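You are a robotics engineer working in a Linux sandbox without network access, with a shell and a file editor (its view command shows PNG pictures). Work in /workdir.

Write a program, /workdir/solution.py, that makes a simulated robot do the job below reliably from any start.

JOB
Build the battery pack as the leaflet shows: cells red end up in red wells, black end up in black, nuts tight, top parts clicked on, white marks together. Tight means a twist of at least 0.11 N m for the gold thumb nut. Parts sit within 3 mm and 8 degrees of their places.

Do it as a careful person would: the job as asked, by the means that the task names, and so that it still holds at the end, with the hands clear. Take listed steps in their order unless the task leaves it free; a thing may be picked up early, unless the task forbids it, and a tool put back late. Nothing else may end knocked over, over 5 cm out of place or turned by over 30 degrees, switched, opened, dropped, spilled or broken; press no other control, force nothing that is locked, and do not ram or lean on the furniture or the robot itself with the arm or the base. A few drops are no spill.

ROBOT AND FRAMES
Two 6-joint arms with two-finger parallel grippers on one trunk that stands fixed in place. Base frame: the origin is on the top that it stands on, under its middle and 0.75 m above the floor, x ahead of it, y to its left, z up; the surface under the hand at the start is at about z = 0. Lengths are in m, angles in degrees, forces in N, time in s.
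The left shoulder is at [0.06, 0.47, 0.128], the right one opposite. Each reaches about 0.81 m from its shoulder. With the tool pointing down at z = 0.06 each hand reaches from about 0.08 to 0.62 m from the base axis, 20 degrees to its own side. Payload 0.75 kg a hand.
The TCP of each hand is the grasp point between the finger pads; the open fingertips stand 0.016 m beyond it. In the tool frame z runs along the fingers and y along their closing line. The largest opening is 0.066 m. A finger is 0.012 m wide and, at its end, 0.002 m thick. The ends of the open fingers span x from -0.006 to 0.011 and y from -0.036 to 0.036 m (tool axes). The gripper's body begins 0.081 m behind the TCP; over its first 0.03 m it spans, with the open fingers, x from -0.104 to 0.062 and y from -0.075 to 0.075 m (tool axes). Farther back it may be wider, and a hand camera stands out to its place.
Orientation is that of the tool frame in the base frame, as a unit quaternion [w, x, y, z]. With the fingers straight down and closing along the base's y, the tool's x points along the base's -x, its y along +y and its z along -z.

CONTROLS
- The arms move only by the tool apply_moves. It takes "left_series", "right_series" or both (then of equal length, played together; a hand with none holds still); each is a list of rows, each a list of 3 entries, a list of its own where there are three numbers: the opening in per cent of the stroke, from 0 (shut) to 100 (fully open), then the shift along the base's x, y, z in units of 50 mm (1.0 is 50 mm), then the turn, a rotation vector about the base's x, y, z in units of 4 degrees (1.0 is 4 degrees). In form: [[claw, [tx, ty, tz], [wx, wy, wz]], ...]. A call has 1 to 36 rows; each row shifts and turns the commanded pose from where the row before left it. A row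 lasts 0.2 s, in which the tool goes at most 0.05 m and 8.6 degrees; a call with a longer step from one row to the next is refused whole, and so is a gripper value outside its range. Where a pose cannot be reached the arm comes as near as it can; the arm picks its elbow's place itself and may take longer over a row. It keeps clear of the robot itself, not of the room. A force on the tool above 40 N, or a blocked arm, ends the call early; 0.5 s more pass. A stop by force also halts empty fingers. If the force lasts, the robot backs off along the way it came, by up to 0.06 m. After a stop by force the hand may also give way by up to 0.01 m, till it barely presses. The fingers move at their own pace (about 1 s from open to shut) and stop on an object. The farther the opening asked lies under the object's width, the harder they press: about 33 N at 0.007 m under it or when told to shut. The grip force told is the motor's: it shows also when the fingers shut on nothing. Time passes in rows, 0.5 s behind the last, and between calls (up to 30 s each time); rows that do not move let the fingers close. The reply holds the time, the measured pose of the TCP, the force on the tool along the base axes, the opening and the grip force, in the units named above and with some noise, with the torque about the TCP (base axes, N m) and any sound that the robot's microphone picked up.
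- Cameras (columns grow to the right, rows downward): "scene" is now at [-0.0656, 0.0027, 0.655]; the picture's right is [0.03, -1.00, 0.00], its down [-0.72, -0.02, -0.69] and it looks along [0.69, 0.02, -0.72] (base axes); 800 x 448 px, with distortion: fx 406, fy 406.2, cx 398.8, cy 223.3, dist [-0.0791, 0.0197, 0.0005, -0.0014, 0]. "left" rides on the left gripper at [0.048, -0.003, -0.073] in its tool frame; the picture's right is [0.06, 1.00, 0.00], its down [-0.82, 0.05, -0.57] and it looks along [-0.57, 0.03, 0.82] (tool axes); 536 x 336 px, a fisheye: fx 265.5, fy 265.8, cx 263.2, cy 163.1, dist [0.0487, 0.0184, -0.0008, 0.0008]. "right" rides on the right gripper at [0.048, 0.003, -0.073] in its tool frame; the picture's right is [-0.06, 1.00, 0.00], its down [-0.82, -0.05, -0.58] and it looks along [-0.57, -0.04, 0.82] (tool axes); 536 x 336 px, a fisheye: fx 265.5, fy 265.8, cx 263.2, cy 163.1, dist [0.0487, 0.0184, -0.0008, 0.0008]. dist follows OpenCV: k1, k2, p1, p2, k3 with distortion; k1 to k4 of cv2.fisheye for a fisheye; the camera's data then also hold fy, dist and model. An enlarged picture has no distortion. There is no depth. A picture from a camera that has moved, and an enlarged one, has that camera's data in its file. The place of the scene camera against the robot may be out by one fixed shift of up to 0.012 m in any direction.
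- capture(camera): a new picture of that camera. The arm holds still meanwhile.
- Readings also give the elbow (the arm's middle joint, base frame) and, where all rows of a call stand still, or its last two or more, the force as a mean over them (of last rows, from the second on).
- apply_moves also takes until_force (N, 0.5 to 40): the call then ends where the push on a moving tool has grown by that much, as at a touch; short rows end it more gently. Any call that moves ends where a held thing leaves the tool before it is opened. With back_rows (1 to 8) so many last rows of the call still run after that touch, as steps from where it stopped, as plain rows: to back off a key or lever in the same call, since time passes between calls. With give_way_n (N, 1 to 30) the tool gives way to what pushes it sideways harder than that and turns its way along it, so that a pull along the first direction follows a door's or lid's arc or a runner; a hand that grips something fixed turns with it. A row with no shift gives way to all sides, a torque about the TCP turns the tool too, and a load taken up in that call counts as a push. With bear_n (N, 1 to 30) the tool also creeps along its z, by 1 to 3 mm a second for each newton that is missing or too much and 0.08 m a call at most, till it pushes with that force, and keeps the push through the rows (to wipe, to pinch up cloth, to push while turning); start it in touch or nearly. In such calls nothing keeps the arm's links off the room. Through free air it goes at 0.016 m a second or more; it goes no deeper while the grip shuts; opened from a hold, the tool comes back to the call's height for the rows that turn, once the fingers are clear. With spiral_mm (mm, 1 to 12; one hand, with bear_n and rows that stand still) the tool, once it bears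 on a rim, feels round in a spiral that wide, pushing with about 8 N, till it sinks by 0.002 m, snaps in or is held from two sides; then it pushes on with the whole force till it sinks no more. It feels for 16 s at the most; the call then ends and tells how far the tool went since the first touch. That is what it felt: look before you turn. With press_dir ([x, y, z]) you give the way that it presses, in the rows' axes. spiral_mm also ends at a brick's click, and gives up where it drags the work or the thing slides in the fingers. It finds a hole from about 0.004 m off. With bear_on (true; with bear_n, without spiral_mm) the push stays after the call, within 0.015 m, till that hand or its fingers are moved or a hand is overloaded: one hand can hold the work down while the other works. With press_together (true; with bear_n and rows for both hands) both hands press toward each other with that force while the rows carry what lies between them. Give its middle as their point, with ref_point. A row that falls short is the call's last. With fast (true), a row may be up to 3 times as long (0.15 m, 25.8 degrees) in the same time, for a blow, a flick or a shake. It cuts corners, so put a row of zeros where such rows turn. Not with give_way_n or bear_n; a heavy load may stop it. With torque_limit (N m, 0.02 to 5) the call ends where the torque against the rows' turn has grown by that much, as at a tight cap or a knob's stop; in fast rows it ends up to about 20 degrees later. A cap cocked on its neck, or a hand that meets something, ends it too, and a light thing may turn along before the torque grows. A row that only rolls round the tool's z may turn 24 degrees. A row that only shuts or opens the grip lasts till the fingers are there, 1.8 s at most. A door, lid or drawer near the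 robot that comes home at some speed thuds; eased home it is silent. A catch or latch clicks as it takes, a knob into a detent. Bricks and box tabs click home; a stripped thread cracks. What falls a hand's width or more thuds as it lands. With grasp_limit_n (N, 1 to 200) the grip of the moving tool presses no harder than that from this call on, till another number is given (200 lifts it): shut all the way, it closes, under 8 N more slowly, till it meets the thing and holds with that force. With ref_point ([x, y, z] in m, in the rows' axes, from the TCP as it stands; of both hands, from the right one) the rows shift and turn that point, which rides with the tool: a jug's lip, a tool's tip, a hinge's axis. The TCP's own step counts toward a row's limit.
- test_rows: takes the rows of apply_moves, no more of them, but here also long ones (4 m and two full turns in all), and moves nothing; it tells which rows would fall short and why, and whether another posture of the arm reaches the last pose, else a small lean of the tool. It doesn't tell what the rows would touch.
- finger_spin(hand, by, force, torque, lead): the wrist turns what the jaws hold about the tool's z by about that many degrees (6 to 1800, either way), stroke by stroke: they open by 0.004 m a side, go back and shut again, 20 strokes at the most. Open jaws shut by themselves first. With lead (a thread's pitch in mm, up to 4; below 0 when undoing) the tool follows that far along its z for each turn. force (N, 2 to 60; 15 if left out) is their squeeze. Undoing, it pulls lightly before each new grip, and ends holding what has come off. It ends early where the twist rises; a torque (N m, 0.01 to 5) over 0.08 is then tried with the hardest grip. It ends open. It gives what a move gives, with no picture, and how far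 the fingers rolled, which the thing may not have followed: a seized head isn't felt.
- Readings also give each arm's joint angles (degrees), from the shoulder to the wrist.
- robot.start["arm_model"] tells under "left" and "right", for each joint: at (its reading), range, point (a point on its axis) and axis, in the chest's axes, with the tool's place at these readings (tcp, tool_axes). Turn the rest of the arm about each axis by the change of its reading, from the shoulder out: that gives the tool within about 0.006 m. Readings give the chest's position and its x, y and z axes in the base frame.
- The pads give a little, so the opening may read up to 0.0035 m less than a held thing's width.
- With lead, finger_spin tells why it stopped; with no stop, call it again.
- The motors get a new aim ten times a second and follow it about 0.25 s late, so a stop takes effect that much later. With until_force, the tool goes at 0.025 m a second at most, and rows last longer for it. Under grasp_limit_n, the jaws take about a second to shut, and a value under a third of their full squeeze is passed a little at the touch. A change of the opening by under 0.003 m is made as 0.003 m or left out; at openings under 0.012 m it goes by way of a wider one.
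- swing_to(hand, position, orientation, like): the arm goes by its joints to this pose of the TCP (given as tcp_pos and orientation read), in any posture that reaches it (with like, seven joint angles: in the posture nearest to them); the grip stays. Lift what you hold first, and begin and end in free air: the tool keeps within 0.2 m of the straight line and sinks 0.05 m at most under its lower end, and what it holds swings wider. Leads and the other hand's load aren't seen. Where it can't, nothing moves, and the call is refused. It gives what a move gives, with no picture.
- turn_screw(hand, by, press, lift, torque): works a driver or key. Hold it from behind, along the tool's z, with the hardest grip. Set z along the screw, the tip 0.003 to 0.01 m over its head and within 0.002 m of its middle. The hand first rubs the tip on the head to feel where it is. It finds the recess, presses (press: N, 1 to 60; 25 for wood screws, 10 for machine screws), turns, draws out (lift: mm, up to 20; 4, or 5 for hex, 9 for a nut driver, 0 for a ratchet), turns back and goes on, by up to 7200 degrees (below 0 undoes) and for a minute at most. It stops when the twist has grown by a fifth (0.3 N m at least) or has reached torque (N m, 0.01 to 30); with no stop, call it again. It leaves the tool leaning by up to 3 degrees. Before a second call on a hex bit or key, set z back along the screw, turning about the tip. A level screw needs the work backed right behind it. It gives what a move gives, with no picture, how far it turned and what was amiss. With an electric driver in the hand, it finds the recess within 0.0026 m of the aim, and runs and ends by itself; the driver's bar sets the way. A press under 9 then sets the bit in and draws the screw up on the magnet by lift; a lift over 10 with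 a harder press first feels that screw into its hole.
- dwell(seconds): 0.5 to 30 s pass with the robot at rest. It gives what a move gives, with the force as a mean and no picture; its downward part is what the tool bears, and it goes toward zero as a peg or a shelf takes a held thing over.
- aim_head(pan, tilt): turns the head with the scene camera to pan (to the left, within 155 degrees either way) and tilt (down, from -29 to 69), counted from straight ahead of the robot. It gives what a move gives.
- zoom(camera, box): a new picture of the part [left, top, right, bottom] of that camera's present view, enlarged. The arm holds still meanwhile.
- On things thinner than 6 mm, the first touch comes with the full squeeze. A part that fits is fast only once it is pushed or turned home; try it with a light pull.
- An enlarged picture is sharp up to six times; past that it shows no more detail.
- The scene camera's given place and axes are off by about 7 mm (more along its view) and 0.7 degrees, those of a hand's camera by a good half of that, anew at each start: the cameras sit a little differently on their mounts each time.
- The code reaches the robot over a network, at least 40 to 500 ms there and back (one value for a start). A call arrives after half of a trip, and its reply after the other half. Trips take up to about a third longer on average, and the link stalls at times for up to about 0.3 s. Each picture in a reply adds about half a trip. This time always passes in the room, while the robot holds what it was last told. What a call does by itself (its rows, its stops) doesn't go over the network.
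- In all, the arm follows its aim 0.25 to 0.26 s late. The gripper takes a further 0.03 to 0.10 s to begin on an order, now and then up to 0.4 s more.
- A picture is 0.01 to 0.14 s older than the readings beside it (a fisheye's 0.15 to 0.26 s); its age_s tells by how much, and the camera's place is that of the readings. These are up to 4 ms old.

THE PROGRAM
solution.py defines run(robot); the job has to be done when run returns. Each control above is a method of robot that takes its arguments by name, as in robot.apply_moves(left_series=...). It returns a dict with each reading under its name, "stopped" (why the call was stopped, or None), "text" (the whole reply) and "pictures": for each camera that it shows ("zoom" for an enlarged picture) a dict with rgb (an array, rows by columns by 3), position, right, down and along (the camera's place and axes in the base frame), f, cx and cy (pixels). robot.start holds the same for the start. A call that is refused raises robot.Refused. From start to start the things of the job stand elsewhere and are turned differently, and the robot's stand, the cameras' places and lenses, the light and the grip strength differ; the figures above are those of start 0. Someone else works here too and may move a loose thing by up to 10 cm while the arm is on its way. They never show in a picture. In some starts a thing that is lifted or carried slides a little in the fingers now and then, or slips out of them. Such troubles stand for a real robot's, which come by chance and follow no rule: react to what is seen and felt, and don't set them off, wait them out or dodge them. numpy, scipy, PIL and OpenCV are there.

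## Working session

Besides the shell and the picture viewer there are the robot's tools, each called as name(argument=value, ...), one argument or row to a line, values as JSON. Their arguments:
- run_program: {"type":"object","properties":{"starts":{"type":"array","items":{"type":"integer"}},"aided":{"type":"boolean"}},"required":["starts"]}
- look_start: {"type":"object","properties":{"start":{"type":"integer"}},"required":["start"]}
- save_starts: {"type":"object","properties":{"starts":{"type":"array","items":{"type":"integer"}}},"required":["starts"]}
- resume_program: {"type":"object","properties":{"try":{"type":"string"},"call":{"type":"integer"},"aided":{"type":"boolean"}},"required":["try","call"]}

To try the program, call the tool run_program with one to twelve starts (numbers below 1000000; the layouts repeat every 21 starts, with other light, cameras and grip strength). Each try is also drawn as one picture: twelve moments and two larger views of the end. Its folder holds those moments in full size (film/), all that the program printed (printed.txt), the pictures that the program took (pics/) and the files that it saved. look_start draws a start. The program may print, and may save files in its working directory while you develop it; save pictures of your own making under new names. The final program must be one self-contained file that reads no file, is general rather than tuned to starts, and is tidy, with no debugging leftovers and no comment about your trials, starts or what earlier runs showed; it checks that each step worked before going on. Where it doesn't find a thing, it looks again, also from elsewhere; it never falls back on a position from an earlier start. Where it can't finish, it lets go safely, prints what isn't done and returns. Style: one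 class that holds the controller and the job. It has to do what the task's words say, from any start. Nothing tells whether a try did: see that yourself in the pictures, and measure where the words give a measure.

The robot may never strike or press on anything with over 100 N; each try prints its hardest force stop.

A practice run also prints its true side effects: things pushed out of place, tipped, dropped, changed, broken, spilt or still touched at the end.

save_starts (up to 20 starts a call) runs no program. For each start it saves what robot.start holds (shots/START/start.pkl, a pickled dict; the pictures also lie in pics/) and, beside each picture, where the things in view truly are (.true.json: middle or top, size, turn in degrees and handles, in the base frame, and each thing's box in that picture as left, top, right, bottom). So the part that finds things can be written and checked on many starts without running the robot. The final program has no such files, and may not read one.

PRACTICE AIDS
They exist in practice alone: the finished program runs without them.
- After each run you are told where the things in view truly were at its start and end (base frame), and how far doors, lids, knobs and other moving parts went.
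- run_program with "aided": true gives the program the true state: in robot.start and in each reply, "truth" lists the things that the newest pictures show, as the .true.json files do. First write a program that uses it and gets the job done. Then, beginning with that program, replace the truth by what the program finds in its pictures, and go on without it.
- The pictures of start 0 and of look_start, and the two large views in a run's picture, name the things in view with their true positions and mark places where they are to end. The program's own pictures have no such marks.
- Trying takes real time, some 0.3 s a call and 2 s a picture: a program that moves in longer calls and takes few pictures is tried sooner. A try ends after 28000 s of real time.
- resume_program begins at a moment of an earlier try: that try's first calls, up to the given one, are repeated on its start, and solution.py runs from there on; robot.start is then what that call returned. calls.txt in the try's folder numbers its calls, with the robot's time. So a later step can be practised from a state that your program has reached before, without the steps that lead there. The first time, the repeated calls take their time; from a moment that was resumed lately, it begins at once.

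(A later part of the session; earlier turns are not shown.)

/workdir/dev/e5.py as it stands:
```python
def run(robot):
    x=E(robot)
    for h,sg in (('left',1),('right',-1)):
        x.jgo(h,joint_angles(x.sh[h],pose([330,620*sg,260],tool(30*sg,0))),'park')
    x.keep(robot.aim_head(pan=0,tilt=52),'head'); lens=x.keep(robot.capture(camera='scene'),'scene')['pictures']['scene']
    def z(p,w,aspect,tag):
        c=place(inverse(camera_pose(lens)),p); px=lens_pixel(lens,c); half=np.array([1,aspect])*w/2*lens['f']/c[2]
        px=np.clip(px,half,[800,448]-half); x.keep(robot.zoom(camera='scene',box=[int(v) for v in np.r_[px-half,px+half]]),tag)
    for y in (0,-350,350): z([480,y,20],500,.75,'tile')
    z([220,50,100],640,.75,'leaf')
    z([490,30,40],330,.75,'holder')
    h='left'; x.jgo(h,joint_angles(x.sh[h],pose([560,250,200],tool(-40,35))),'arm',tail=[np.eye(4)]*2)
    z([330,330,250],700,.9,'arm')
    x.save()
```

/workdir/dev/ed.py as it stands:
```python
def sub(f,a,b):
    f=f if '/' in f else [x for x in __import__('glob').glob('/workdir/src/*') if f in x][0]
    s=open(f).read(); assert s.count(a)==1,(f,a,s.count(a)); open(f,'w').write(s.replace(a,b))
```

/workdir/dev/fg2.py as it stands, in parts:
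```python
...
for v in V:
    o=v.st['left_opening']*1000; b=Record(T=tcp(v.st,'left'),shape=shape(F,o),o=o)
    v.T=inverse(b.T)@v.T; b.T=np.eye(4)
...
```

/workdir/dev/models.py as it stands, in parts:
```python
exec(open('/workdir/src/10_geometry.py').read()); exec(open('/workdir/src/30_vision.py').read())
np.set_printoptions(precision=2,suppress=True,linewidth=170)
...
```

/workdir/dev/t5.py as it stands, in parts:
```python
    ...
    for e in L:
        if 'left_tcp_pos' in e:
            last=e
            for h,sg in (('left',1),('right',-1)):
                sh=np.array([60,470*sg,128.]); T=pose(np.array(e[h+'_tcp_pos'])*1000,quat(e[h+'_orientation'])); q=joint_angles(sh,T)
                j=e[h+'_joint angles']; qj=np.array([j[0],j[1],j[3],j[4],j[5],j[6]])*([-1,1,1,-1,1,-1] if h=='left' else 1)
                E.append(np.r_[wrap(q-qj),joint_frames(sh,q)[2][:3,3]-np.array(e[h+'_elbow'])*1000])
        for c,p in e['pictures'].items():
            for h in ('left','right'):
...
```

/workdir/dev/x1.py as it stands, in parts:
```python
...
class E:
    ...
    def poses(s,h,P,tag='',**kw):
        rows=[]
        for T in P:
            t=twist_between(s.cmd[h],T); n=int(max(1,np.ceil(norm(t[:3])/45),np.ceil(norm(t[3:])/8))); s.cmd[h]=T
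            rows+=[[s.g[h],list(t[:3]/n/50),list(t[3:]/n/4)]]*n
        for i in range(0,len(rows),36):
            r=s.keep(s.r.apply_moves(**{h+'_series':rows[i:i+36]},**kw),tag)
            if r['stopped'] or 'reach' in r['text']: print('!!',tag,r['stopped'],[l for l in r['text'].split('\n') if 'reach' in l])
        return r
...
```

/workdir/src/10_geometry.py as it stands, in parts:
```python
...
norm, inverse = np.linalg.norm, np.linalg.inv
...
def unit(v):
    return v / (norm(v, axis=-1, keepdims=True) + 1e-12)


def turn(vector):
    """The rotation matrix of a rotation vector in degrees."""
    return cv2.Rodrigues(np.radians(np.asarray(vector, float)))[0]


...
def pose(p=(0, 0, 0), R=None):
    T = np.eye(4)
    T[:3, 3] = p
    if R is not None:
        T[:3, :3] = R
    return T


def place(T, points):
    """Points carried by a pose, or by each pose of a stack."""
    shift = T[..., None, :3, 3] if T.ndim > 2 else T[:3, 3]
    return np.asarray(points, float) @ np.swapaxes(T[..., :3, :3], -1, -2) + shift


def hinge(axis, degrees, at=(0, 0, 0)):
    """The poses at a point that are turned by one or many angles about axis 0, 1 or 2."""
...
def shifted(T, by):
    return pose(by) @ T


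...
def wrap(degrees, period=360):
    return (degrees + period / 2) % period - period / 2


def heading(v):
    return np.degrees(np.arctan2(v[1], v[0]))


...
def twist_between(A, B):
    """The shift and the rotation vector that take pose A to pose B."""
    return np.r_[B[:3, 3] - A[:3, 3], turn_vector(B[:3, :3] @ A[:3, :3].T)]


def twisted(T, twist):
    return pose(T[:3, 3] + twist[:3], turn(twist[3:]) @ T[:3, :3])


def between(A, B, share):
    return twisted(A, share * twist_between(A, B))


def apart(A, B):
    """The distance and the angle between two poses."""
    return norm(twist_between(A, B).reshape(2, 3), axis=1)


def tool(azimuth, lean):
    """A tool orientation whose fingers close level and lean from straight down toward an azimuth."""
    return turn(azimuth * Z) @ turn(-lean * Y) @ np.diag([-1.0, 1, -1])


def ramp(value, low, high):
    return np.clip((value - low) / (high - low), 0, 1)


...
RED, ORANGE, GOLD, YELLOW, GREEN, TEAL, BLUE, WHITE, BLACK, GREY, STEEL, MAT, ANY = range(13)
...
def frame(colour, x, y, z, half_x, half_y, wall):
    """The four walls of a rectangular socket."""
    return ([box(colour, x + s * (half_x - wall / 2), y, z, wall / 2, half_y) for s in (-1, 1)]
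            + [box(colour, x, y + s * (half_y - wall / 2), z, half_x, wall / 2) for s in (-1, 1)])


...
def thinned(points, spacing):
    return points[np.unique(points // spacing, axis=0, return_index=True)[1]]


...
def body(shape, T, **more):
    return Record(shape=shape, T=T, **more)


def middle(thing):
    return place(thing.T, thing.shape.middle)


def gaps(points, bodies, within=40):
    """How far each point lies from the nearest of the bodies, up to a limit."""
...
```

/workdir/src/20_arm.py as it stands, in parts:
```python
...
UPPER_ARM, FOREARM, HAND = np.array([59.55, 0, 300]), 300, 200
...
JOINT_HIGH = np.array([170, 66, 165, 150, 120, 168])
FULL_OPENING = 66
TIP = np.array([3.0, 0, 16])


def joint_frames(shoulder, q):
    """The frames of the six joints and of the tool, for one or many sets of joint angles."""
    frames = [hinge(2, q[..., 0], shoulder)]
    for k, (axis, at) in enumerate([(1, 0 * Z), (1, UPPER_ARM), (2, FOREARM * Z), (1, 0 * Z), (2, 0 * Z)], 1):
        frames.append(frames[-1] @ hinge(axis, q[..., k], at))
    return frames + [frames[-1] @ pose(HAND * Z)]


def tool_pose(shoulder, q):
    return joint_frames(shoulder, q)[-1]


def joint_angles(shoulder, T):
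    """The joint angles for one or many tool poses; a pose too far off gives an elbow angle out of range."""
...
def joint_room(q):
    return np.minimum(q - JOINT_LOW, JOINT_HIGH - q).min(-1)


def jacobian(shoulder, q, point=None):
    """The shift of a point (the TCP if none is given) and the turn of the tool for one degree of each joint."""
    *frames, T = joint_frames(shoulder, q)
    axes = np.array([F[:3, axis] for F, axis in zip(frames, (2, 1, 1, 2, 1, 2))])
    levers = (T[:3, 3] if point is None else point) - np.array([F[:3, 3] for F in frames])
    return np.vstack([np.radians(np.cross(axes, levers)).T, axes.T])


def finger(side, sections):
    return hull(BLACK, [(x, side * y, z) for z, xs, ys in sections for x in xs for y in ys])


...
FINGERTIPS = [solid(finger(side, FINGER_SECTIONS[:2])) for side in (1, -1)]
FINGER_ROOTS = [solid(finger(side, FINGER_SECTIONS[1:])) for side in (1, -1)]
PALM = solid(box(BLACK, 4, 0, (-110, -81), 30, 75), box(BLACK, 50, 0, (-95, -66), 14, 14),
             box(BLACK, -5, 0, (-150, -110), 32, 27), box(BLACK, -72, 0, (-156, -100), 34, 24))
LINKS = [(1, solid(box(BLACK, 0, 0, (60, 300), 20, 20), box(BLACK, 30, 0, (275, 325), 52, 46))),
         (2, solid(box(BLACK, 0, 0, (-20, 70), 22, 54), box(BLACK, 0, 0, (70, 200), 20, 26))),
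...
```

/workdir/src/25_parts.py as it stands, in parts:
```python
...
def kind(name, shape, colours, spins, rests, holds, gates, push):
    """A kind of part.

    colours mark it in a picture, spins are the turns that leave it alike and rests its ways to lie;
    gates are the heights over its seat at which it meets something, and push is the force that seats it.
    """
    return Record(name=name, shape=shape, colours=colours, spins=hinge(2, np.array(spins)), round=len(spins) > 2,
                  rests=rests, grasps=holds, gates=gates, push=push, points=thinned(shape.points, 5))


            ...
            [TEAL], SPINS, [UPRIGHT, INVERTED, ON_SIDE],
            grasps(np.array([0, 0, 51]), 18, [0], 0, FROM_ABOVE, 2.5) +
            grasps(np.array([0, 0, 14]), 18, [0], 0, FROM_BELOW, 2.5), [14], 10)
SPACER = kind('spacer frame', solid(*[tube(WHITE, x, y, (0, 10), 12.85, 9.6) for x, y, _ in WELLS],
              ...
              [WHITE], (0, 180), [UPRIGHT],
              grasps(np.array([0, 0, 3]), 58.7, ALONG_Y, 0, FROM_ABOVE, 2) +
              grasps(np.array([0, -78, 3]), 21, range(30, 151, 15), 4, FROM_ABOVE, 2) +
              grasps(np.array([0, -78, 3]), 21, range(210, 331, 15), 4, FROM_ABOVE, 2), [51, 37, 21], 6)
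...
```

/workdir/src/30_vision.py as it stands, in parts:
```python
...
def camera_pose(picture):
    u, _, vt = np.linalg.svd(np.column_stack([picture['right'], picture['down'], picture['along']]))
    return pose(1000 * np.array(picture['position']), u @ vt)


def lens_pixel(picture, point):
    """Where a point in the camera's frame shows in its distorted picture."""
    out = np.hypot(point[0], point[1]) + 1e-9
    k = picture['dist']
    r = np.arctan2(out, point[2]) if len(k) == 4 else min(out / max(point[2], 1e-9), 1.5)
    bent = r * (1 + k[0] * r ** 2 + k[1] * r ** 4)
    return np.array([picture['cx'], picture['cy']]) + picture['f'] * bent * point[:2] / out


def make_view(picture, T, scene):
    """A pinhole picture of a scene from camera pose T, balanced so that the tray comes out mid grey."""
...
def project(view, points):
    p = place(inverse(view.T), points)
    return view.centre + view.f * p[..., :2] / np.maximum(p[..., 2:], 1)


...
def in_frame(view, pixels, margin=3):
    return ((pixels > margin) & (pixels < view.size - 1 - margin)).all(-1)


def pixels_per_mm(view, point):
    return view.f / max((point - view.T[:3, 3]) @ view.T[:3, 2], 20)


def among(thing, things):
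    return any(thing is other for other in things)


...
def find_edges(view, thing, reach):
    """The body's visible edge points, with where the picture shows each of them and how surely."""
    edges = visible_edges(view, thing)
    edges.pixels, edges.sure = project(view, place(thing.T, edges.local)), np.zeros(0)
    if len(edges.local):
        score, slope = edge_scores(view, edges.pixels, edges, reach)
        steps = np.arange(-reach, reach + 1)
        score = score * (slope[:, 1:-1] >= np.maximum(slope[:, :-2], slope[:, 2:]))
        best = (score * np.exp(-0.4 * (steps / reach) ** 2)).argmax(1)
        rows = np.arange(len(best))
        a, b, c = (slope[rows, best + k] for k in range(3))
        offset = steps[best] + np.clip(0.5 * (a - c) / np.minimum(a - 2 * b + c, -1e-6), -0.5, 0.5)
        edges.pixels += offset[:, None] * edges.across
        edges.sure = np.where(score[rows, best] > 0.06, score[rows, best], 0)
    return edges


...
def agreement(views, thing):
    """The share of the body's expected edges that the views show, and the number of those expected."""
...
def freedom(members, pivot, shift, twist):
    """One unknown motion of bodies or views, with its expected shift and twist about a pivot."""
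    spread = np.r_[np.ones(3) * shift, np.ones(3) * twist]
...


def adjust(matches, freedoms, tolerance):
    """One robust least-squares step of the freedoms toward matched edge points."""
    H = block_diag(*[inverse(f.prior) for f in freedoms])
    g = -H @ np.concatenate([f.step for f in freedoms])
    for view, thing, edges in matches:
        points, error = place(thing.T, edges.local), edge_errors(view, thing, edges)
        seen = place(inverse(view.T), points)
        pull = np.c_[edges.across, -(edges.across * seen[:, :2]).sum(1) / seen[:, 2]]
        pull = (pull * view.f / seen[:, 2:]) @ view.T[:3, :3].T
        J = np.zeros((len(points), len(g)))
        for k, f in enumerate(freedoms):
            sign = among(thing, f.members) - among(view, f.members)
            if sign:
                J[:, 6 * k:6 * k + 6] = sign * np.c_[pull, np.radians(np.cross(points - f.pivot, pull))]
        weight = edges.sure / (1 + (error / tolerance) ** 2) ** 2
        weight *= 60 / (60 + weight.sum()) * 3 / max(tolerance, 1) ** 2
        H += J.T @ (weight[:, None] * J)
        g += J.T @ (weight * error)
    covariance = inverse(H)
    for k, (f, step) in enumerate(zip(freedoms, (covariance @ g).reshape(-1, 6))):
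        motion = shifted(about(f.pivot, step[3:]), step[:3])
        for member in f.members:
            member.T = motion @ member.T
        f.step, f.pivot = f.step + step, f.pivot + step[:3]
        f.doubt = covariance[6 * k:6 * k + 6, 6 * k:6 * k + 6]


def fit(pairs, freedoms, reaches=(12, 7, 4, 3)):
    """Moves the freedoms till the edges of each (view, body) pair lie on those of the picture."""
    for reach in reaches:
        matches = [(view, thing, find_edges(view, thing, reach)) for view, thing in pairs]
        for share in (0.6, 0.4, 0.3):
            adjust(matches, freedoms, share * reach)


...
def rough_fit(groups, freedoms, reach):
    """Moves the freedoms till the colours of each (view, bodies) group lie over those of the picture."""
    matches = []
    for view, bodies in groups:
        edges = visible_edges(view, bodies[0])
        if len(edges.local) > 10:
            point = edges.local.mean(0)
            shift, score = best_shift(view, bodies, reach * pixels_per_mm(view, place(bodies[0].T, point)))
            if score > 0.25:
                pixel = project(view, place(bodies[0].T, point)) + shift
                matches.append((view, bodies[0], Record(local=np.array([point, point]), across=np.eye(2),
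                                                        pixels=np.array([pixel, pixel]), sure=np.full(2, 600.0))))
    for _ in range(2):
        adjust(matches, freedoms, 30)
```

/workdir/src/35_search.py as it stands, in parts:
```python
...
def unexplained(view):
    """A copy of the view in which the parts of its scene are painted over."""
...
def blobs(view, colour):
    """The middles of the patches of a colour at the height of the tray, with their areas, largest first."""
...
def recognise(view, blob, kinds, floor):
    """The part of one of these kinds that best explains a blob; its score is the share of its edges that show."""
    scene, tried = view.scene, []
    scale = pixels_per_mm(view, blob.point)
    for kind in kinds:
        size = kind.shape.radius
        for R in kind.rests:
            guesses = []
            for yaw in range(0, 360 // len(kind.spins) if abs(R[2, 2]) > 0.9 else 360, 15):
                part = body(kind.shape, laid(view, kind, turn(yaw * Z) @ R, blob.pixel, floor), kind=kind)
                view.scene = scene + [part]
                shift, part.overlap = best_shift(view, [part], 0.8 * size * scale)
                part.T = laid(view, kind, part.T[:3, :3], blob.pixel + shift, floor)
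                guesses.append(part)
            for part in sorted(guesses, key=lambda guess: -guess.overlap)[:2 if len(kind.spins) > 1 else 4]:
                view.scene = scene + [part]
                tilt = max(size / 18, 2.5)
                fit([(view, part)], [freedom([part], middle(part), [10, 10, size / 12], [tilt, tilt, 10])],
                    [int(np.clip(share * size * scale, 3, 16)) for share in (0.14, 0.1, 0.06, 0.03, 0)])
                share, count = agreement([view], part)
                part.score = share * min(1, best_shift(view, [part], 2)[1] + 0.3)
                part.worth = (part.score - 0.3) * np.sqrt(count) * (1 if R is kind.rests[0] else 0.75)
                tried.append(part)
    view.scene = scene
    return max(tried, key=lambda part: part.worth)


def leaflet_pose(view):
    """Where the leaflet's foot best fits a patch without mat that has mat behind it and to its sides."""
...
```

```bash
cd /workdir; python3 - <<'E'
exec(open('dev/ed.py').read())
# vision: reaches in mm, tolerance per match, vectorised lens
sub('30_vision','''def lens_pixel(picture, point):
    """Where a point in the camera's frame shows in its distorted picture."""
    out = np.hypot(point[0], point[1]) + 1e-9
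    k = picture['dist']
    r = np.arctan2(out, point[2]) if len(k) == 4 else min(out / max(point[2], 1e-9), 1.5)
    bent = r * (1 + k[0] * r ** 2 + k[1] * r ** 4)
    return np.array([picture['cx'], picture['cy']]) + picture['f'] * bent * point[:2] / out
''','''def zoom_box(picture, points):
    """The part of a camera's distorted picture that holds these points of its frame."""
    k, size = picture['dist'], np.array(picture['rgb'].shape[1::-1])
    out, ahead = norm(points[:, :2], axis=1, keepdims=True) + 1e-9, points[:, 2:]
    r = np.minimum(np.arctan2(out, ahead), 1) if len(k) == 4 else np.minimum(out / np.maximum(ahead, 1), 1.5)
    pixels = [picture['cx'], picture['cy']] + picture['f'] * r * (1 + k[0] * r ** 2 + k[1] * r ** 4) * points[:, :2] / out
    low, high = np.clip([pixels.min(0), pixels.max(0)], 0, size)
    half = np.maximum((high - low) / 2, 40)
    centre = np.clip((low + high) / 2, half, size - half)
    return [int(edge) for edge in np.r_[centre - half, centre + half]]
''')
sub('30_vision','''    edges.pixels, edges.sure = project(view, place(thing.T, edges.local)), np.zeros(0)
''','''    edges.pixels, edges.sure, edges.reach = project(view, place(thing.T, edges.local)), np.zeros(0), reach
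''')
sub('30_vision','def adjust(matches, freedoms, tolerance):','def adjust(matches, freedoms, strictness):')
sub('30_vision','''        weight = edges.sure / (1 + (error / tolerance) ** 2) ** 2
''','''        tolerance = edges.reach / strictness
        weight = edges.sure / (1 + (error / tolerance) ** 2) ** 2
''')
sub('30_vision','''def fit(pairs, freedoms, reaches=(12, 7, 4, 3)):
    """Moves the freedoms till the edges of each (view, body) pair lie on those of the picture."""
    for reach in reaches:
        matches = [(view, thing, find_edges(view, thing, reach)) for view, thing in pairs]
        for share in (0.6, 0.4, 0.3):
            adjust(matches, freedoms, share * reach)
''','''def fit(pairs, freedoms, reach):
    """Moves the freedoms till the edges of each (view, body) pair lie on those of the picture, within reach."""
    for share in (1, 0.7, 0.4, 0.2, 0):
        matches = [(view, thing, find_edges(view, thing, int(np.clip(
            share * reach * pixels_per_mm(view, middle(thing)), 3, 24)))) for view, thing in pairs]
        for strictness in (1.7, 2.5, 3.3):
            adjust(matches, freedoms, strictness)
''')
sub('30_vision','''Record(local=np.array([point, point]), across=np.eye(2),
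''','''Record(local=np.array([point, point]), across=np.eye(2), reach=30,
''')
sub('30_vision','adjust(matches, freedoms, 30)','adjust(matches, freedoms, 1)')
sub('35_search','''[tilt, tilt, 10])],
                    [int(np.clip(share * size * scale, 3, 16)) for share in (0.14, 0.1, 0.06, 0.03, 0)])''','''[tilt, tilt, 10])],
                    0.14 * size)''')
sub('20_arm','''def finger(side''','''def sag(q):
    """How far each joint hangs behind its command under the weight of the arm."""
    frames = joint_frames(0 * Z, q)
    axes = np.array([F[:3, axis] for F, axis in zip(frames, JOINT_AXES)])
    links = np.array([frames[1][:3, :3] @ unit(UPPER_ARM), frames[2][:3, 2], frames[6][:3, 2]])
    return (LINK_WEIGHTS * (axes @ np.cross(links, Z).T)).sum(1)


def error_map(arm, read):
    """How the true pose of a hand moves with each of the arm's unknown errors (see ERROR_SPREAD)."""
    q = read + arm.errors[:6]
    frames, J = joint_frames(arm.shoulder, q), jacobian(arm.shoulder, q)
    stretch = np.vstack([np.c_[frames[1][:3, 2], frames[2][:3, 2]], np.zeros((3, 2))])
    R = frames[-1][:3, :3]
    return np.hstack([J, np.eye(6)[:, :3], J * sag(q), stretch, block_diag(R, R), np.eye(6)])


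def true_pose(arm, read):
    """Where a hand truly is at these joint readings, by what is known of the arm's errors."""
    return twisted(tool_pose(arm.shoulder, read + arm.errors[:6]), error_map(arm, read)[:, 6:] @ arm.errors[6:])


def reading_for(arm, T):
    """The joint readings at which a hand truly is at a pose."""
    wanted = joint_angles(arm.base, T)
    read = wanted - arm.errors[:6]
    for _ in range(2):
        read = read + wrap(wanted - joint_angles(arm.base, true_pose(arm, read)))
    return read


def finger(side''')
sub('20_arm','''FULL_OPENING = 66
''','''JOINT_AXES = (2, 1, 1, 2, 1, 2)
FRICTION = np.array([0.12, 0.55, 0.25, 0.08, 0.1, 0.1])
STIFFNESS = np.radians([43, 265, 227, 78, 37, 10.4]) * 1000
LINK_WEIGHTS = np.array([[0, 0, 0], [1, 0.3, 0.4], [0, 0.7, 0], [0, 0, 0.4], [0, 0, 0.2], [0, 0, 0]])
PASSING_ERROR = np.repeat([0.8, 0.2], 3)
ERROR_SPREAD = np.r_[0.8, 0.8, 0.8, 2.5, 2.5, 2.5,    # joint offsets
                     10, 10, 2,                       # place of the shoulder
                     [0.4] * 6,                       # sag that the motors do not sense
                     1, 1,                            # lengths of the upper arm and the forearm
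                     [0.7] * 3, [0.4] * 3,            # place of the fingers on the wrist
                     PASSING_ERROR]                   # what holds only near the present pose
FULL_OPENING = 66
''')
sub('20_arm','zip(frames, (2, 1, 1, 2, 1, 2))','zip(frames, JOINT_AXES)')
open('src/20_arm.py','a').write('''
for piece, least, ample in ([(tip, 0.4, 3) for tip in FINGERTIPS] + [(root, 1.5, 10) for root in FINGER_ROOTS]
                            + [(PALM, 4, 20)] + [(link, 6, 35) for _, link in LINKS]):
    piece.least, piece.ample, piece.probes = least, ample, thinned(piece.points, ample / 2 + 1)


def arm_bodies(base, T, opening):
    """The two fingertips, the roots of the fingers, the palm and the links of an arm whose hand is at T."""
    frames = joint_frames(base, joint_angles(base, T))
    jaws = [T @ pose(side * opening / 2 * Y) for side in (1, -1, 1, -1)]
    return ([body(shape, jaw) for shape, jaw in zip(FINGERTIPS + FINGER_ROOTS, jaws)] + [body(PALM, T)]
            + [body(shape, frames[k]) for k, shape in LINKS])


def crowding(movers, obstacles):
    """A cost that grows as moving bodies come near the obstacles, and is BLOCKED where they come too near."""
    cost = 0
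    for mover in movers:
        shape, centre = mover.shape, middle(mover)
        near = [thing for thing, distance in zip(obstacles.bodies, norm(obstacles.middles - centre, axis=1) - obstacles.radii)
                if distance < shape.radius + shape.ample]
        gap = min(gaps(place(mover.T, shape.probes), near, shape.ample).min(),
                  gaps(obstacles.points, [mover], shape.ample).min())
        cost += BLOCKED if gap < shape.least else 4 * ((shape.ample - gap) / (shape.ample - shape.least)) ** 2
    return cost


def obstacle_set(bodies):
    return Record(bodies=bodies, middles=np.array([middle(thing) for thing in bodies]),
                  radii=np.array([thing.shape.radius for thing in bodies]),
                  points=thinned(np.vstack([place(thing.T, thing.shape.points) for thing in bodies]), 4))


def posture_cost(arm, T):
    """How ill each of many hand poses suits an arm; BLOCKED where it is out of reach or below the bench."""
    q = joint_angles(arm.base, T) - arm.errors[:6]
    room = np.minimum(joint_room(q), q[..., 2] - 28)
    lowest = place(T, PALM_CORNERS)[..., 2].min(-1)
    cost = (3 * ramp(room, 25, 3) ** 2 + 0.4 * (1 + T[..., 2, 2]) / 0.3 + 0.3 * (q[..., 5] / 150) ** 2
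            + 0.3 * (q[..., 3] / 90) ** 2 + 4 * ramp(lowest, 30, 9) ** 2)
    return np.where((room > 3) & (lowest > 9) & (np.abs(q[..., 0]) < 100), cost, BLOCKED)
''')
sub('20_arm','''LINKS = [(1''','''PALM_CORNERS = PALM.points[ConvexHull(PALM.points).vertices]
LINKS = [(1''')
sub('20_arm','TIP = np.array([3.0, 0, 16])\n','TIP = np.array([3.0, 0, 16])\nBLOCKED = 1000.0\n')
sub('25_parts','''    return Record(name=name, shape=shape, colours=colours, spins=hinge(2, np.array(spins)), round=len(spins) > 2,
                  rests=rests, grasps=holds, gates=gates, push=push, points=thinned(shape.points, 5))
''','''    shape.least, shape.ample, shape.probes = 3, 25, thinned(shape.points, 6)
    return Record(name=name, shape=shape, colours=colours, spins=hinge(2, np.array(spins)), rests=rests,
                  grasps=holds, gates=gates, push=push)
''')
sub('25_parts','''            grasps(np.array([0, 0, 51]), 18, [0], 0, FROM_ABOVE, 2.5) +
            grasps(np.array([0, 0, 14]), 18, [0], 0, FROM_BELOW, 2.5), [14], 10)''','''            [grasp for depth, cost in ((15, 0), (10, 1)) for z, leans in ((65 - depth, FROM_ABOVE), (depth, FROM_BELOW))
             for grasp in grasps(z * Z, 18, [0], cost, leans, 2.5)], [14], 10)''')
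sub('25_parts','''              grasps(np.array([0, 0, 3]), 58.7, ALONG_Y, 0, FROM_ABOVE, 2) +
''','''              [g for y in (0, 38, -38) for g in grasps(np.array([0, y, 3]), 58.7, ALONG_Y, abs(y) / 20, FROM_ABOVE, 2)] +
''')
sub('25_parts','KIT = [','BASE = kind(\'holder\', HOLDER, [RED], (0,), [UPRIGHT], [], [], 0)\nKIT = [')
E
cat > src/40_class.py <<'E'
# ---------------------------------------------------------------- the controller and the job

class PackBuilder:
    """Drives the arms and cameras, keeps a model of the bench, and builds the pack.

    A step that does not work out raises RuntimeError; the job then looks at the bench anew and tries again.
    """

    def __init__(self, robot):
        self.robot = robot
        self.lenses = dict(robot.start['pictures'])
        self.fixtures, self.parts = [], []
        self.eye = self.holder = None
        self.arms = [self.new_arm('left', 1), self.new_arm('right', -1)]

    # ------------------------------------------------------------ readings

    def new_arm(self, name, side):
        arm = Record(name=name, side=side, shoulder=np.array([60, 470 * side, 128]), claw=100, held=None,
                     errors=np.zeros(len(ERROR_SPREAD)), doubt=np.diag(ERROR_SPREAD ** 2), way=np.zeros(6), T=None)
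        self.read_arm(arm, self.robot.start)
        arm.given_mount = arm.mount = inverse(tool_pose(arm.shoulder, arm.read)) @ camera_pose(self.lenses[name])
        self.trust(arm)
        return arm

    def call(self, control, **arguments):
        reply = getattr(self.robot, control)(**arguments)
        for arm in self.arms:
            if arm.name + '_tcp_pos' in reply:
                self.read_arm(arm, reply)
        return reply

    def read_arm(self, arm, reply):
        arm.opening = 1000 * reply[arm.name + '_opening']
        R = Rotation.from_quat(np.roll(reply[arm.name + '_orientation'], -1)).as_matrix()
        self.follow(arm, pose(1000 * np.array(reply[arm.name + '_tcp_pos']), R))

    def follow(self, arm, reading):
        """Takes in a reading of the hand's pose; what was known to hold only near the last one fades."""
        arm.read = joint_angles(arm.shoulder, reading)
        if arm.T is not None:
            fade = np.ones(len(arm.errors))
            fade[-6:] = np.exp(-apart(arm.T, true_pose(arm, arm.read)) @ [1, 3] / 200)
            arm.errors, arm.doubt = fade * arm.errors, np.outer(fade, fade) * arm.doubt
            arm.doubt += np.diag((1 - fade ** 2) * ERROR_SPREAD ** 2)
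        self.picture_arm(arm)

    def picture_arm(self, arm):
        arm.base, arm.T = arm.shoulder + arm.errors[6:9], true_pose(arm, arm.read)
        arm.bodies = arm_bodies(arm.base, arm.T, arm.opening)
        if arm.held:
            arm.held.T = arm.T @ arm.grip

    def other(self, arm):
        return self.arms[arm is self.arms[0]]

    # ------------------------------------------------------------ moving

    def trust(self, arm):
        """Takes a free arm to be at rest where its command, its sag and its friction put it."""
        arm.aim = arm.read
        arm.command = tool_pose(arm.shoulder, arm.read + sag(arm.read) + FRICTION * arm.way)

    def drive(self, arm, path, rest=1, loads=None):
        """Plays a path of joint readings; each joint is led by its sag, its friction and the torque it is to give."""
        rows = []
        for k, read in enumerate(path):
            load = 0 if loads is None else loads[k] / STIFFNESS
            arm.way = np.where(np.abs(read - arm.aim) > 0.003, np.sign(read - arm.aim), arm.way)
            target = tool_pose(arm.shoulder, read + sag(read) + FRICTION * arm.way + load)
            twist = twist_between(arm.command, target)
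            count = int(max(norm(twist[:3]) / 48, norm(twist[3:]) / 8.3)) + 1
            rows += [[arm.claw, list(twist[:3] / count / 50), list(twist[3:] / count / 4)]] * count
            arm.aim, arm.command = read, target
        rows += [[arm.claw, [0, 0, 0], [0, 0, 0]]] * rest
        for first in range(0, len(rows), 36):
            reply = self.call('apply_moves', **{arm.name + '_series': rows[first:first + 36]})
            if reply['stopped'] or 'out of reach' in reply['text']:
                self.trust(arm)
                raise RuntimeError(f"the {arm.name} arm stopped: {reply['stopped'] or 'out of reach'}")

    def set_jaws(self, arm, opening):
        arm.claw = float(np.clip(100 * opening / FULL_OPENING, 0, 100))
        self.drive(arm, [], rest=3)

    def glide(self, arm, T, pace=10):
        """Moves the hand on a straight line."""
        start = true_pose(arm, arm.aim)
        count = int(apart(start, T) @ [1, 3] / pace) + 1
        self.drive(arm, [reading_for(arm, between(start, T, (k + 1) / count)) for k in range(count)])

    def nudge(self, arm, T, point, slack, pace=6):
        """Moves the hand a short way, sparing joints that would have to turn back against their friction.

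        slack tells how much a miss of the point and of the hand's turn matters along each axis.
        """
        wanted = wrap(reading_for(arm, T) - arm.aim)
        J = jacobian(arm.base, arm.aim + arm.errors[:6], point) / np.array(slack)[:, None]
        choices = []
        for used in itertools.product((0, 1), repeat=6):
            A = J * used
            step = np.linalg.solve(A.T @ A + 1e-3 * np.eye(6), A.T @ J @ wanted)
            unsure = (step * arm.way < 0) * 0.7 * FRICTION + 0.03 * np.abs(step) + 0.01 * np.array(used)
            choices.append((norm(J @ (step - wanted)) ** 2 + norm(J * unsure) ** 2, step))
        step = min(choices, key=lambda choice: choice[0])[1]
        distance = norm(jacobian(arm.base, arm.aim)[:3] @ step)
        count = int(distance / pace) + 1
        path = [arm.aim + step * (k + 1) / count for k in range(count)]
        if distance < 3 * count:    # the robot ignores very small steps unless a larger one follows
            path.insert(-1, path[-1] - 1.2 * np.eye(6)[5] * (arm.way[5] or 1))
        self.drive(arm, path)

    def settle(self, arm, T, point, slack, tries=6):
        """Nudges a free hand till it is at a pose, within the slack."""
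        local = place(inverse(T), point)
        for _ in range(tries):
            self.trust(arm)
            miss = np.r_[place(arm.T, local) - point, twist_between(T, arm.T)[3:]]
            if norm(miss / slack) < 1.2:
                break
            self.nudge(arm, T, point, slack)
        self.trust(arm)

    def obstacles(self, arm=None, without=None):
        """All that an arm must not run into."""
        held = [one.held for one in self.arms] + [without]
        bodies = self.fixtures + [part for part in self.parts if not among(part, held)]
        return obstacle_set(bodies + (self.other(arm).bodies if arm else []))

    def travel(self, arm, T, opening=None):
        """Swings the arm by its joints to a pose, raised at the shoulder as far as the things on the way ask."""
        if opening is not None:
            arm.claw = float(np.clip(100 * opening / FULL_OPENING, 0, 100))
        start, goal, obstacles = arm.read, reading_for(arm, T), self.obstacles(arm)

        def rows_for(a, b):
            return max(np.abs(b - a).max() / 6, apart(true_pose(arm, a), true_pose(arm, b))[0] / 35) + 1e-3

        def cost_of(a, b, limit):
            cost = 0.15 * rows_for(a, b)
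            for share in np.linspace(1, 0, int(1.5 * rows_for(a, b)) + 1, endpoint=False):
                hand = true_pose(arm, a + share * (b - a))
                held = [body(arm.held.shape, hand @ arm.grip)] if arm.held else []
                cost += crowding(arm_bodies(arm.base, hand, arm.opening) + held, obstacles)
                if cost > limit:
                    break
            return cost

        best, corners = 3 * BLOCKED, None
        for lifts in sorted(itertools.product((0, 4, 9, 16, 26, 40), repeat=2), key=sum):
            way = [start, start - lifts[0] * np.eye(6)[1], goal - lifts[1] * np.eye(6)[1], goal]
            cost = 0.15 * sum(map(rows_for, way, way[1:]))
            for a, b in ((way[1], way[2]), (way[0], way[1]), (way[2], way[3])):
                if cost < best and norm(b - a) > 0:
                    cost += cost_of(a, b, best - cost) - 0.15 * rows_for(a, b)
            if cost < best:
                best, corners = cost, way
        if corners is None:
            raise RuntimeError(f'no clear way for the {arm.name} arm')
        marks = np.cumsum([0] + list(map(rows_for, corners, corners[1:])))
        count = int(marks[-1]) + 4
        speeds = np.minimum(np.minimum(np.arange(1, count + 1) / 2, np.arange(count, 0, -1) / 4), 1)
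        along = np.cumsum(speeds) / speeds.sum() * marks[-1]
        self.trust(arm)
        self.drive(arm, np.array([np.interp(along, marks, joint) for joint in np.transpose(corners)]).T)
        self.trust(arm)

    def park(self, arm):
        T = pose([330, 620 * arm.side, 260], tool(30 * arm.side, 0))
        if apart(arm.T, T)[0] > 60:
            self.travel(arm, T)

    # ------------------------------------------------------------ looking

    def scene(self):
        return self.fixtures + self.parts + self.arms[0].bodies + self.arms[1].bodies

    def head_view(self, points):
        picture = self.call('zoom', camera='scene', box=zoom_box(self.lenses['scene'], place(inverse(self.eye), points)))
        return make_view(picture['pictures']['zoom'], self.eye, self.scene())

    def hand_view(self, arm, points):
        box = zoom_box(self.lenses[arm.name], place(inverse(arm.T @ arm.mount), points))
        picture = self.call('zoom', camera=arm.name, box=box)['pictures']['zoom']
        self.follow(arm, camera_pose(picture) @ inverse(arm.given_mount))
        return make_view(picture, arm.T @ arm.mount, [thing for thing in self.scene() if not among(thing, arm.bodies[4:])])

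    def both_views(self, arm, points):
        head, hand = self.head_view(points), self.hand_view(arm, points)
        head.scene = self.scene()
        return head, hand

    def hand_freedom(self, arm, views):
        """The unknown motion of a hand with all that rides on it, as far as the arm's errors leave it open."""
        free = freedom(views + arm.bodies + [arm.held], arm.T[:3, 3], 1, 1)
        free.map = error_map(arm, arm.read)
        free.prior = free.map @ arm.doubt @ free.map.T + np.diag(np.repeat([0.15, 0.04], 3) ** 2)
        return free

    def learn(self, arm, free):
        """Updates the arm's errors from where its hand was seen."""
        gain = arm.doubt @ free.map.T @ inverse(free.prior)
        seen = arm.bodies[4].T
        arm.errors = arm.errors + gain @ free.step
        arm.doubt = arm.doubt - gain @ (free.prior - free.doubt) @ gain.T
        arm.errors[-6:] += twist_between(true_pose(arm, arm.read), seen)
        if arm.held:
            arm.grip = inverse(seen) @ arm.held.T
        self.picture_arm(arm)

    def look(self, arm, points, subjects, reach=3):
        """Measures a hand and some parts from both sides. Subjects pairs each part with its doubt in mm and degrees."""
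        head, hand = views = self.both_views(arm, points)
        free = self.hand_freedom(arm, [hand])
        parts = [part for part, _, _ in subjects]
        marks = [self.holder, self.tray] + [part for part in self.parts if part.seated and not among(part, parts)]
        pairs = list(itertools.product(views, parts + arm.bodies[:2])) + [(hand, mark) for mark in marks]
        fit(pairs, [free] + [freedom([part], middle(part), shift, twist) for part, shift, twist in subjects], reach)
        for part in parts:
            part.score = agreement(views, part)[0]
        self.learn(arm, free)
        return views

    def floor(self, point):
        return TRAY_FLOOR * (np.abs(place(inverse(self.holder.T), point)[:2]) < TRAY.high[:2]).all()

    def find_fixtures(self):
        """Finds the holder on its tray, which also tells how the head camera truly sits, and the leaflet."""
        self.call('aim_head', pan=0, tilt=52)
        self.lenses['scene'] = self.call('capture', camera='scene')['pictures']['scene']
        self.eye = camera_pose(self.lenses['scene'])
        for y in (0, 200, -200):
            view = self.head_view(around([490, y, 20], [170, 250, 20]))
            found = [recognise(view, blob, [BASE], lambda _: TRAY_FLOOR + WELL_FLOOR)
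                     for blob in blobs(view, RED) if 300 < blob.point[0] < 700 and blob.area > 500]
            if any(holder.score > 0.5 for holder in found):
                break
        else:
            raise RuntimeError('the holder was not found')
        seen = max(found, key=lambda holder: holder.score).T
        T = pose([*seen[:2, 3], TRAY_FLOOR], turn(heading(seen[:, 0]) * Z))
        self.eye = shifted(self.eye, T[:3, 3] - seen[:3, 3])
        self.fixtures = [body(shape, T) for shape in (HOLDER, TRAY, HOLDER_PLATE, BENCH)]
        self.holder, self.tray = self.fixtures[:2]
        close = self.head_view(place(T, around([0, 0, 50], [60, 110, 60])))
        views = self.tiles() + [close]
        frees = [freedom(views, self.eye[:3, 3], 7, 0.7), freedom(self.fixtures, T[:3, 3], [30, 30, 0.01], [0.001, 0.001, 3])]
        fit([(close, self.holder)], frees, 5)
        fit([(close, self.holder)] + [(view, self.tray) for view in views[:-1]], frees, 8)
        self.eye = close.T
        view = self.head_view(around([200, 0, 0], [170, 480, 0]))
        leaflet = [body(shape, leaflet_pose(view).T) for shape in (LEAFLET_FOOT, LEAFLET_SHEET, LEAFLET_RIBS)]
        view.scene += leaflet
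        fit([(view, thing) for thing in leaflet[:2]], [freedom(leaflet, middle(leaflet[0]), [10, 10, 0.01], [0.01, 0.01, 3])], 8)
        if agreement([view], leaflet[0])[0] > 0.3:
            self.fixtures += leaflet

    def tiles(self):
        return [self.head_view(place(self.holder.T, around([-10, y, 20], [190, 230, 20]))) for y in (0, -360, 360)]

    def missing(self):
        return [kind for kind, count in KIT if sum(part.kind is kind for part in self.parts) < count]

    def search(self, view):
        """Adds the missing parts that a view shows."""
        for colour in (BLUE, TEAL, WHITE, ORANGE, GREEN, RED, GOLD):
            tried = []
            while kinds := [kind for kind in self.missing() if colour in kind.colours]:
                rest = unexplained(view)
                fresh = [blob for blob in blobs(rest, colour) if blob.area > 120 and in_frame(view, blob.pixel, 40)
                         and self.on_bench(blob.point) and all(norm(blob.pixel - pixel) > 5 for pixel in tried)]
                if not fresh:
                    break
                tried.append(fresh[0].pixel)
                part = recognise(rest, fresh[0], kinds, self.floor)
                if part.score > 0.36:
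                    part.seated = False
                    self.parts.append(part)
                    view.scene = view.scene + [part]

    def on_bench(self, point):
        x, y, _ = place(inverse(self.holder.T), point)
        return -260 < x < 200 and abs(y) < 620

    def loose(self, kind=None):
        return [part for part in self.parts if not part.seated and kind in (None, part.kind)
                and not among(part, [arm.held for arm in self.arms])]

    def survey(self):
        """Forgets the loose parts that are no longer where they were, and looks for those that are missing."""
        views = self.tiles()
        for part in self.loose():
            share, count = agreement(views, part)
            if count > 15 and share < 0.3:
                self.parts = [one for one in self.parts if one is not part]
        for view in views:
            view.scene = self.scene()
            self.search(view)

    def calibrate(self, arm):
        """Finds how the hand's camera sits, from the fingers, and the arm's errors, from views of the holder."""
        centre = place(self.holder.T, [0, 0, 30])
        azimuth = heading(centre - arm.base)
        for k, (turned, lean, rolled, back) in enumerate([(0, 20, 0, 150), (25, 35, 35, 120), (-25, 25, -35, 120)]):
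            options = np.array([pose(centre + lift * Z, tool(azimuth + turned, lean + more) @ turn(rolled * Z))
                                @ pose([-40, 0, -back]) for more in (0, 10, 20) for lift in (0, 30, 60, 90)])
            obstacles = self.obstacles(arm)
            costs = posture_cost(arm, options) + [crowding(arm_bodies(arm.base, T, 90), obstacles) for T in options]
            self.travel(arm, options[costs.argmin()], 30)
            tips = place(arm.T, around(TIP - 15 * Z, [20, 35, 25]))
            if k == 0:
                self.find_mount(arm, self.hand_view(arm, tips))
            head, hand = self.both_views(arm, np.vstack([tips, place(self.holder.T, around([0, 0, 50], [45, 95, 55]))]))
            free = self.hand_freedom(arm, [hand])
            rough_fit([(hand, [self.holder]), (head, arm.bodies[:5])], [free], 45 if k == 0 else 20)
            fit([(hand, self.holder), (hand, self.tray)] + [(head, tip) for tip in arm.bodies[:2]], [free], 8)
            if agreement([hand], self.holder)[0] > 0.4:
                self.learn(arm, free)
        self.park(arm)

    def find_mount(self, arm, view):
        start, found = view.T, []
        for along in (-6, 0, 6):
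            view.T = shifted(start, along * arm.T[:3, 2])
            free = freedom([view], view.T[:3, 3], 4, 0.3)
            rough_fit([(view, arm.bodies[:4])], [free], 10)
            fit([(view, tip) for tip in arm.bodies[:2]], [free], 3)
            found.append((sum(agreement([view], tip)[0] for tip in arm.bodies[:2]), view.T))
        arm.mount = inverse(arm.T) @ max(found, key=lambda one: one[0])[1]
E
python3 - <<'E'
exec(open('/workdir/dev/ed.py').read())
sub('10_geometry','''def ramp(''','''def around(centre, half):
    """The corners of a box about a point."""
    return np.array(centre) + np.array(list(itertools.product((-1, 1), repeat=3))) * half


def ramp(''')
E
```

```text
(no output)
```

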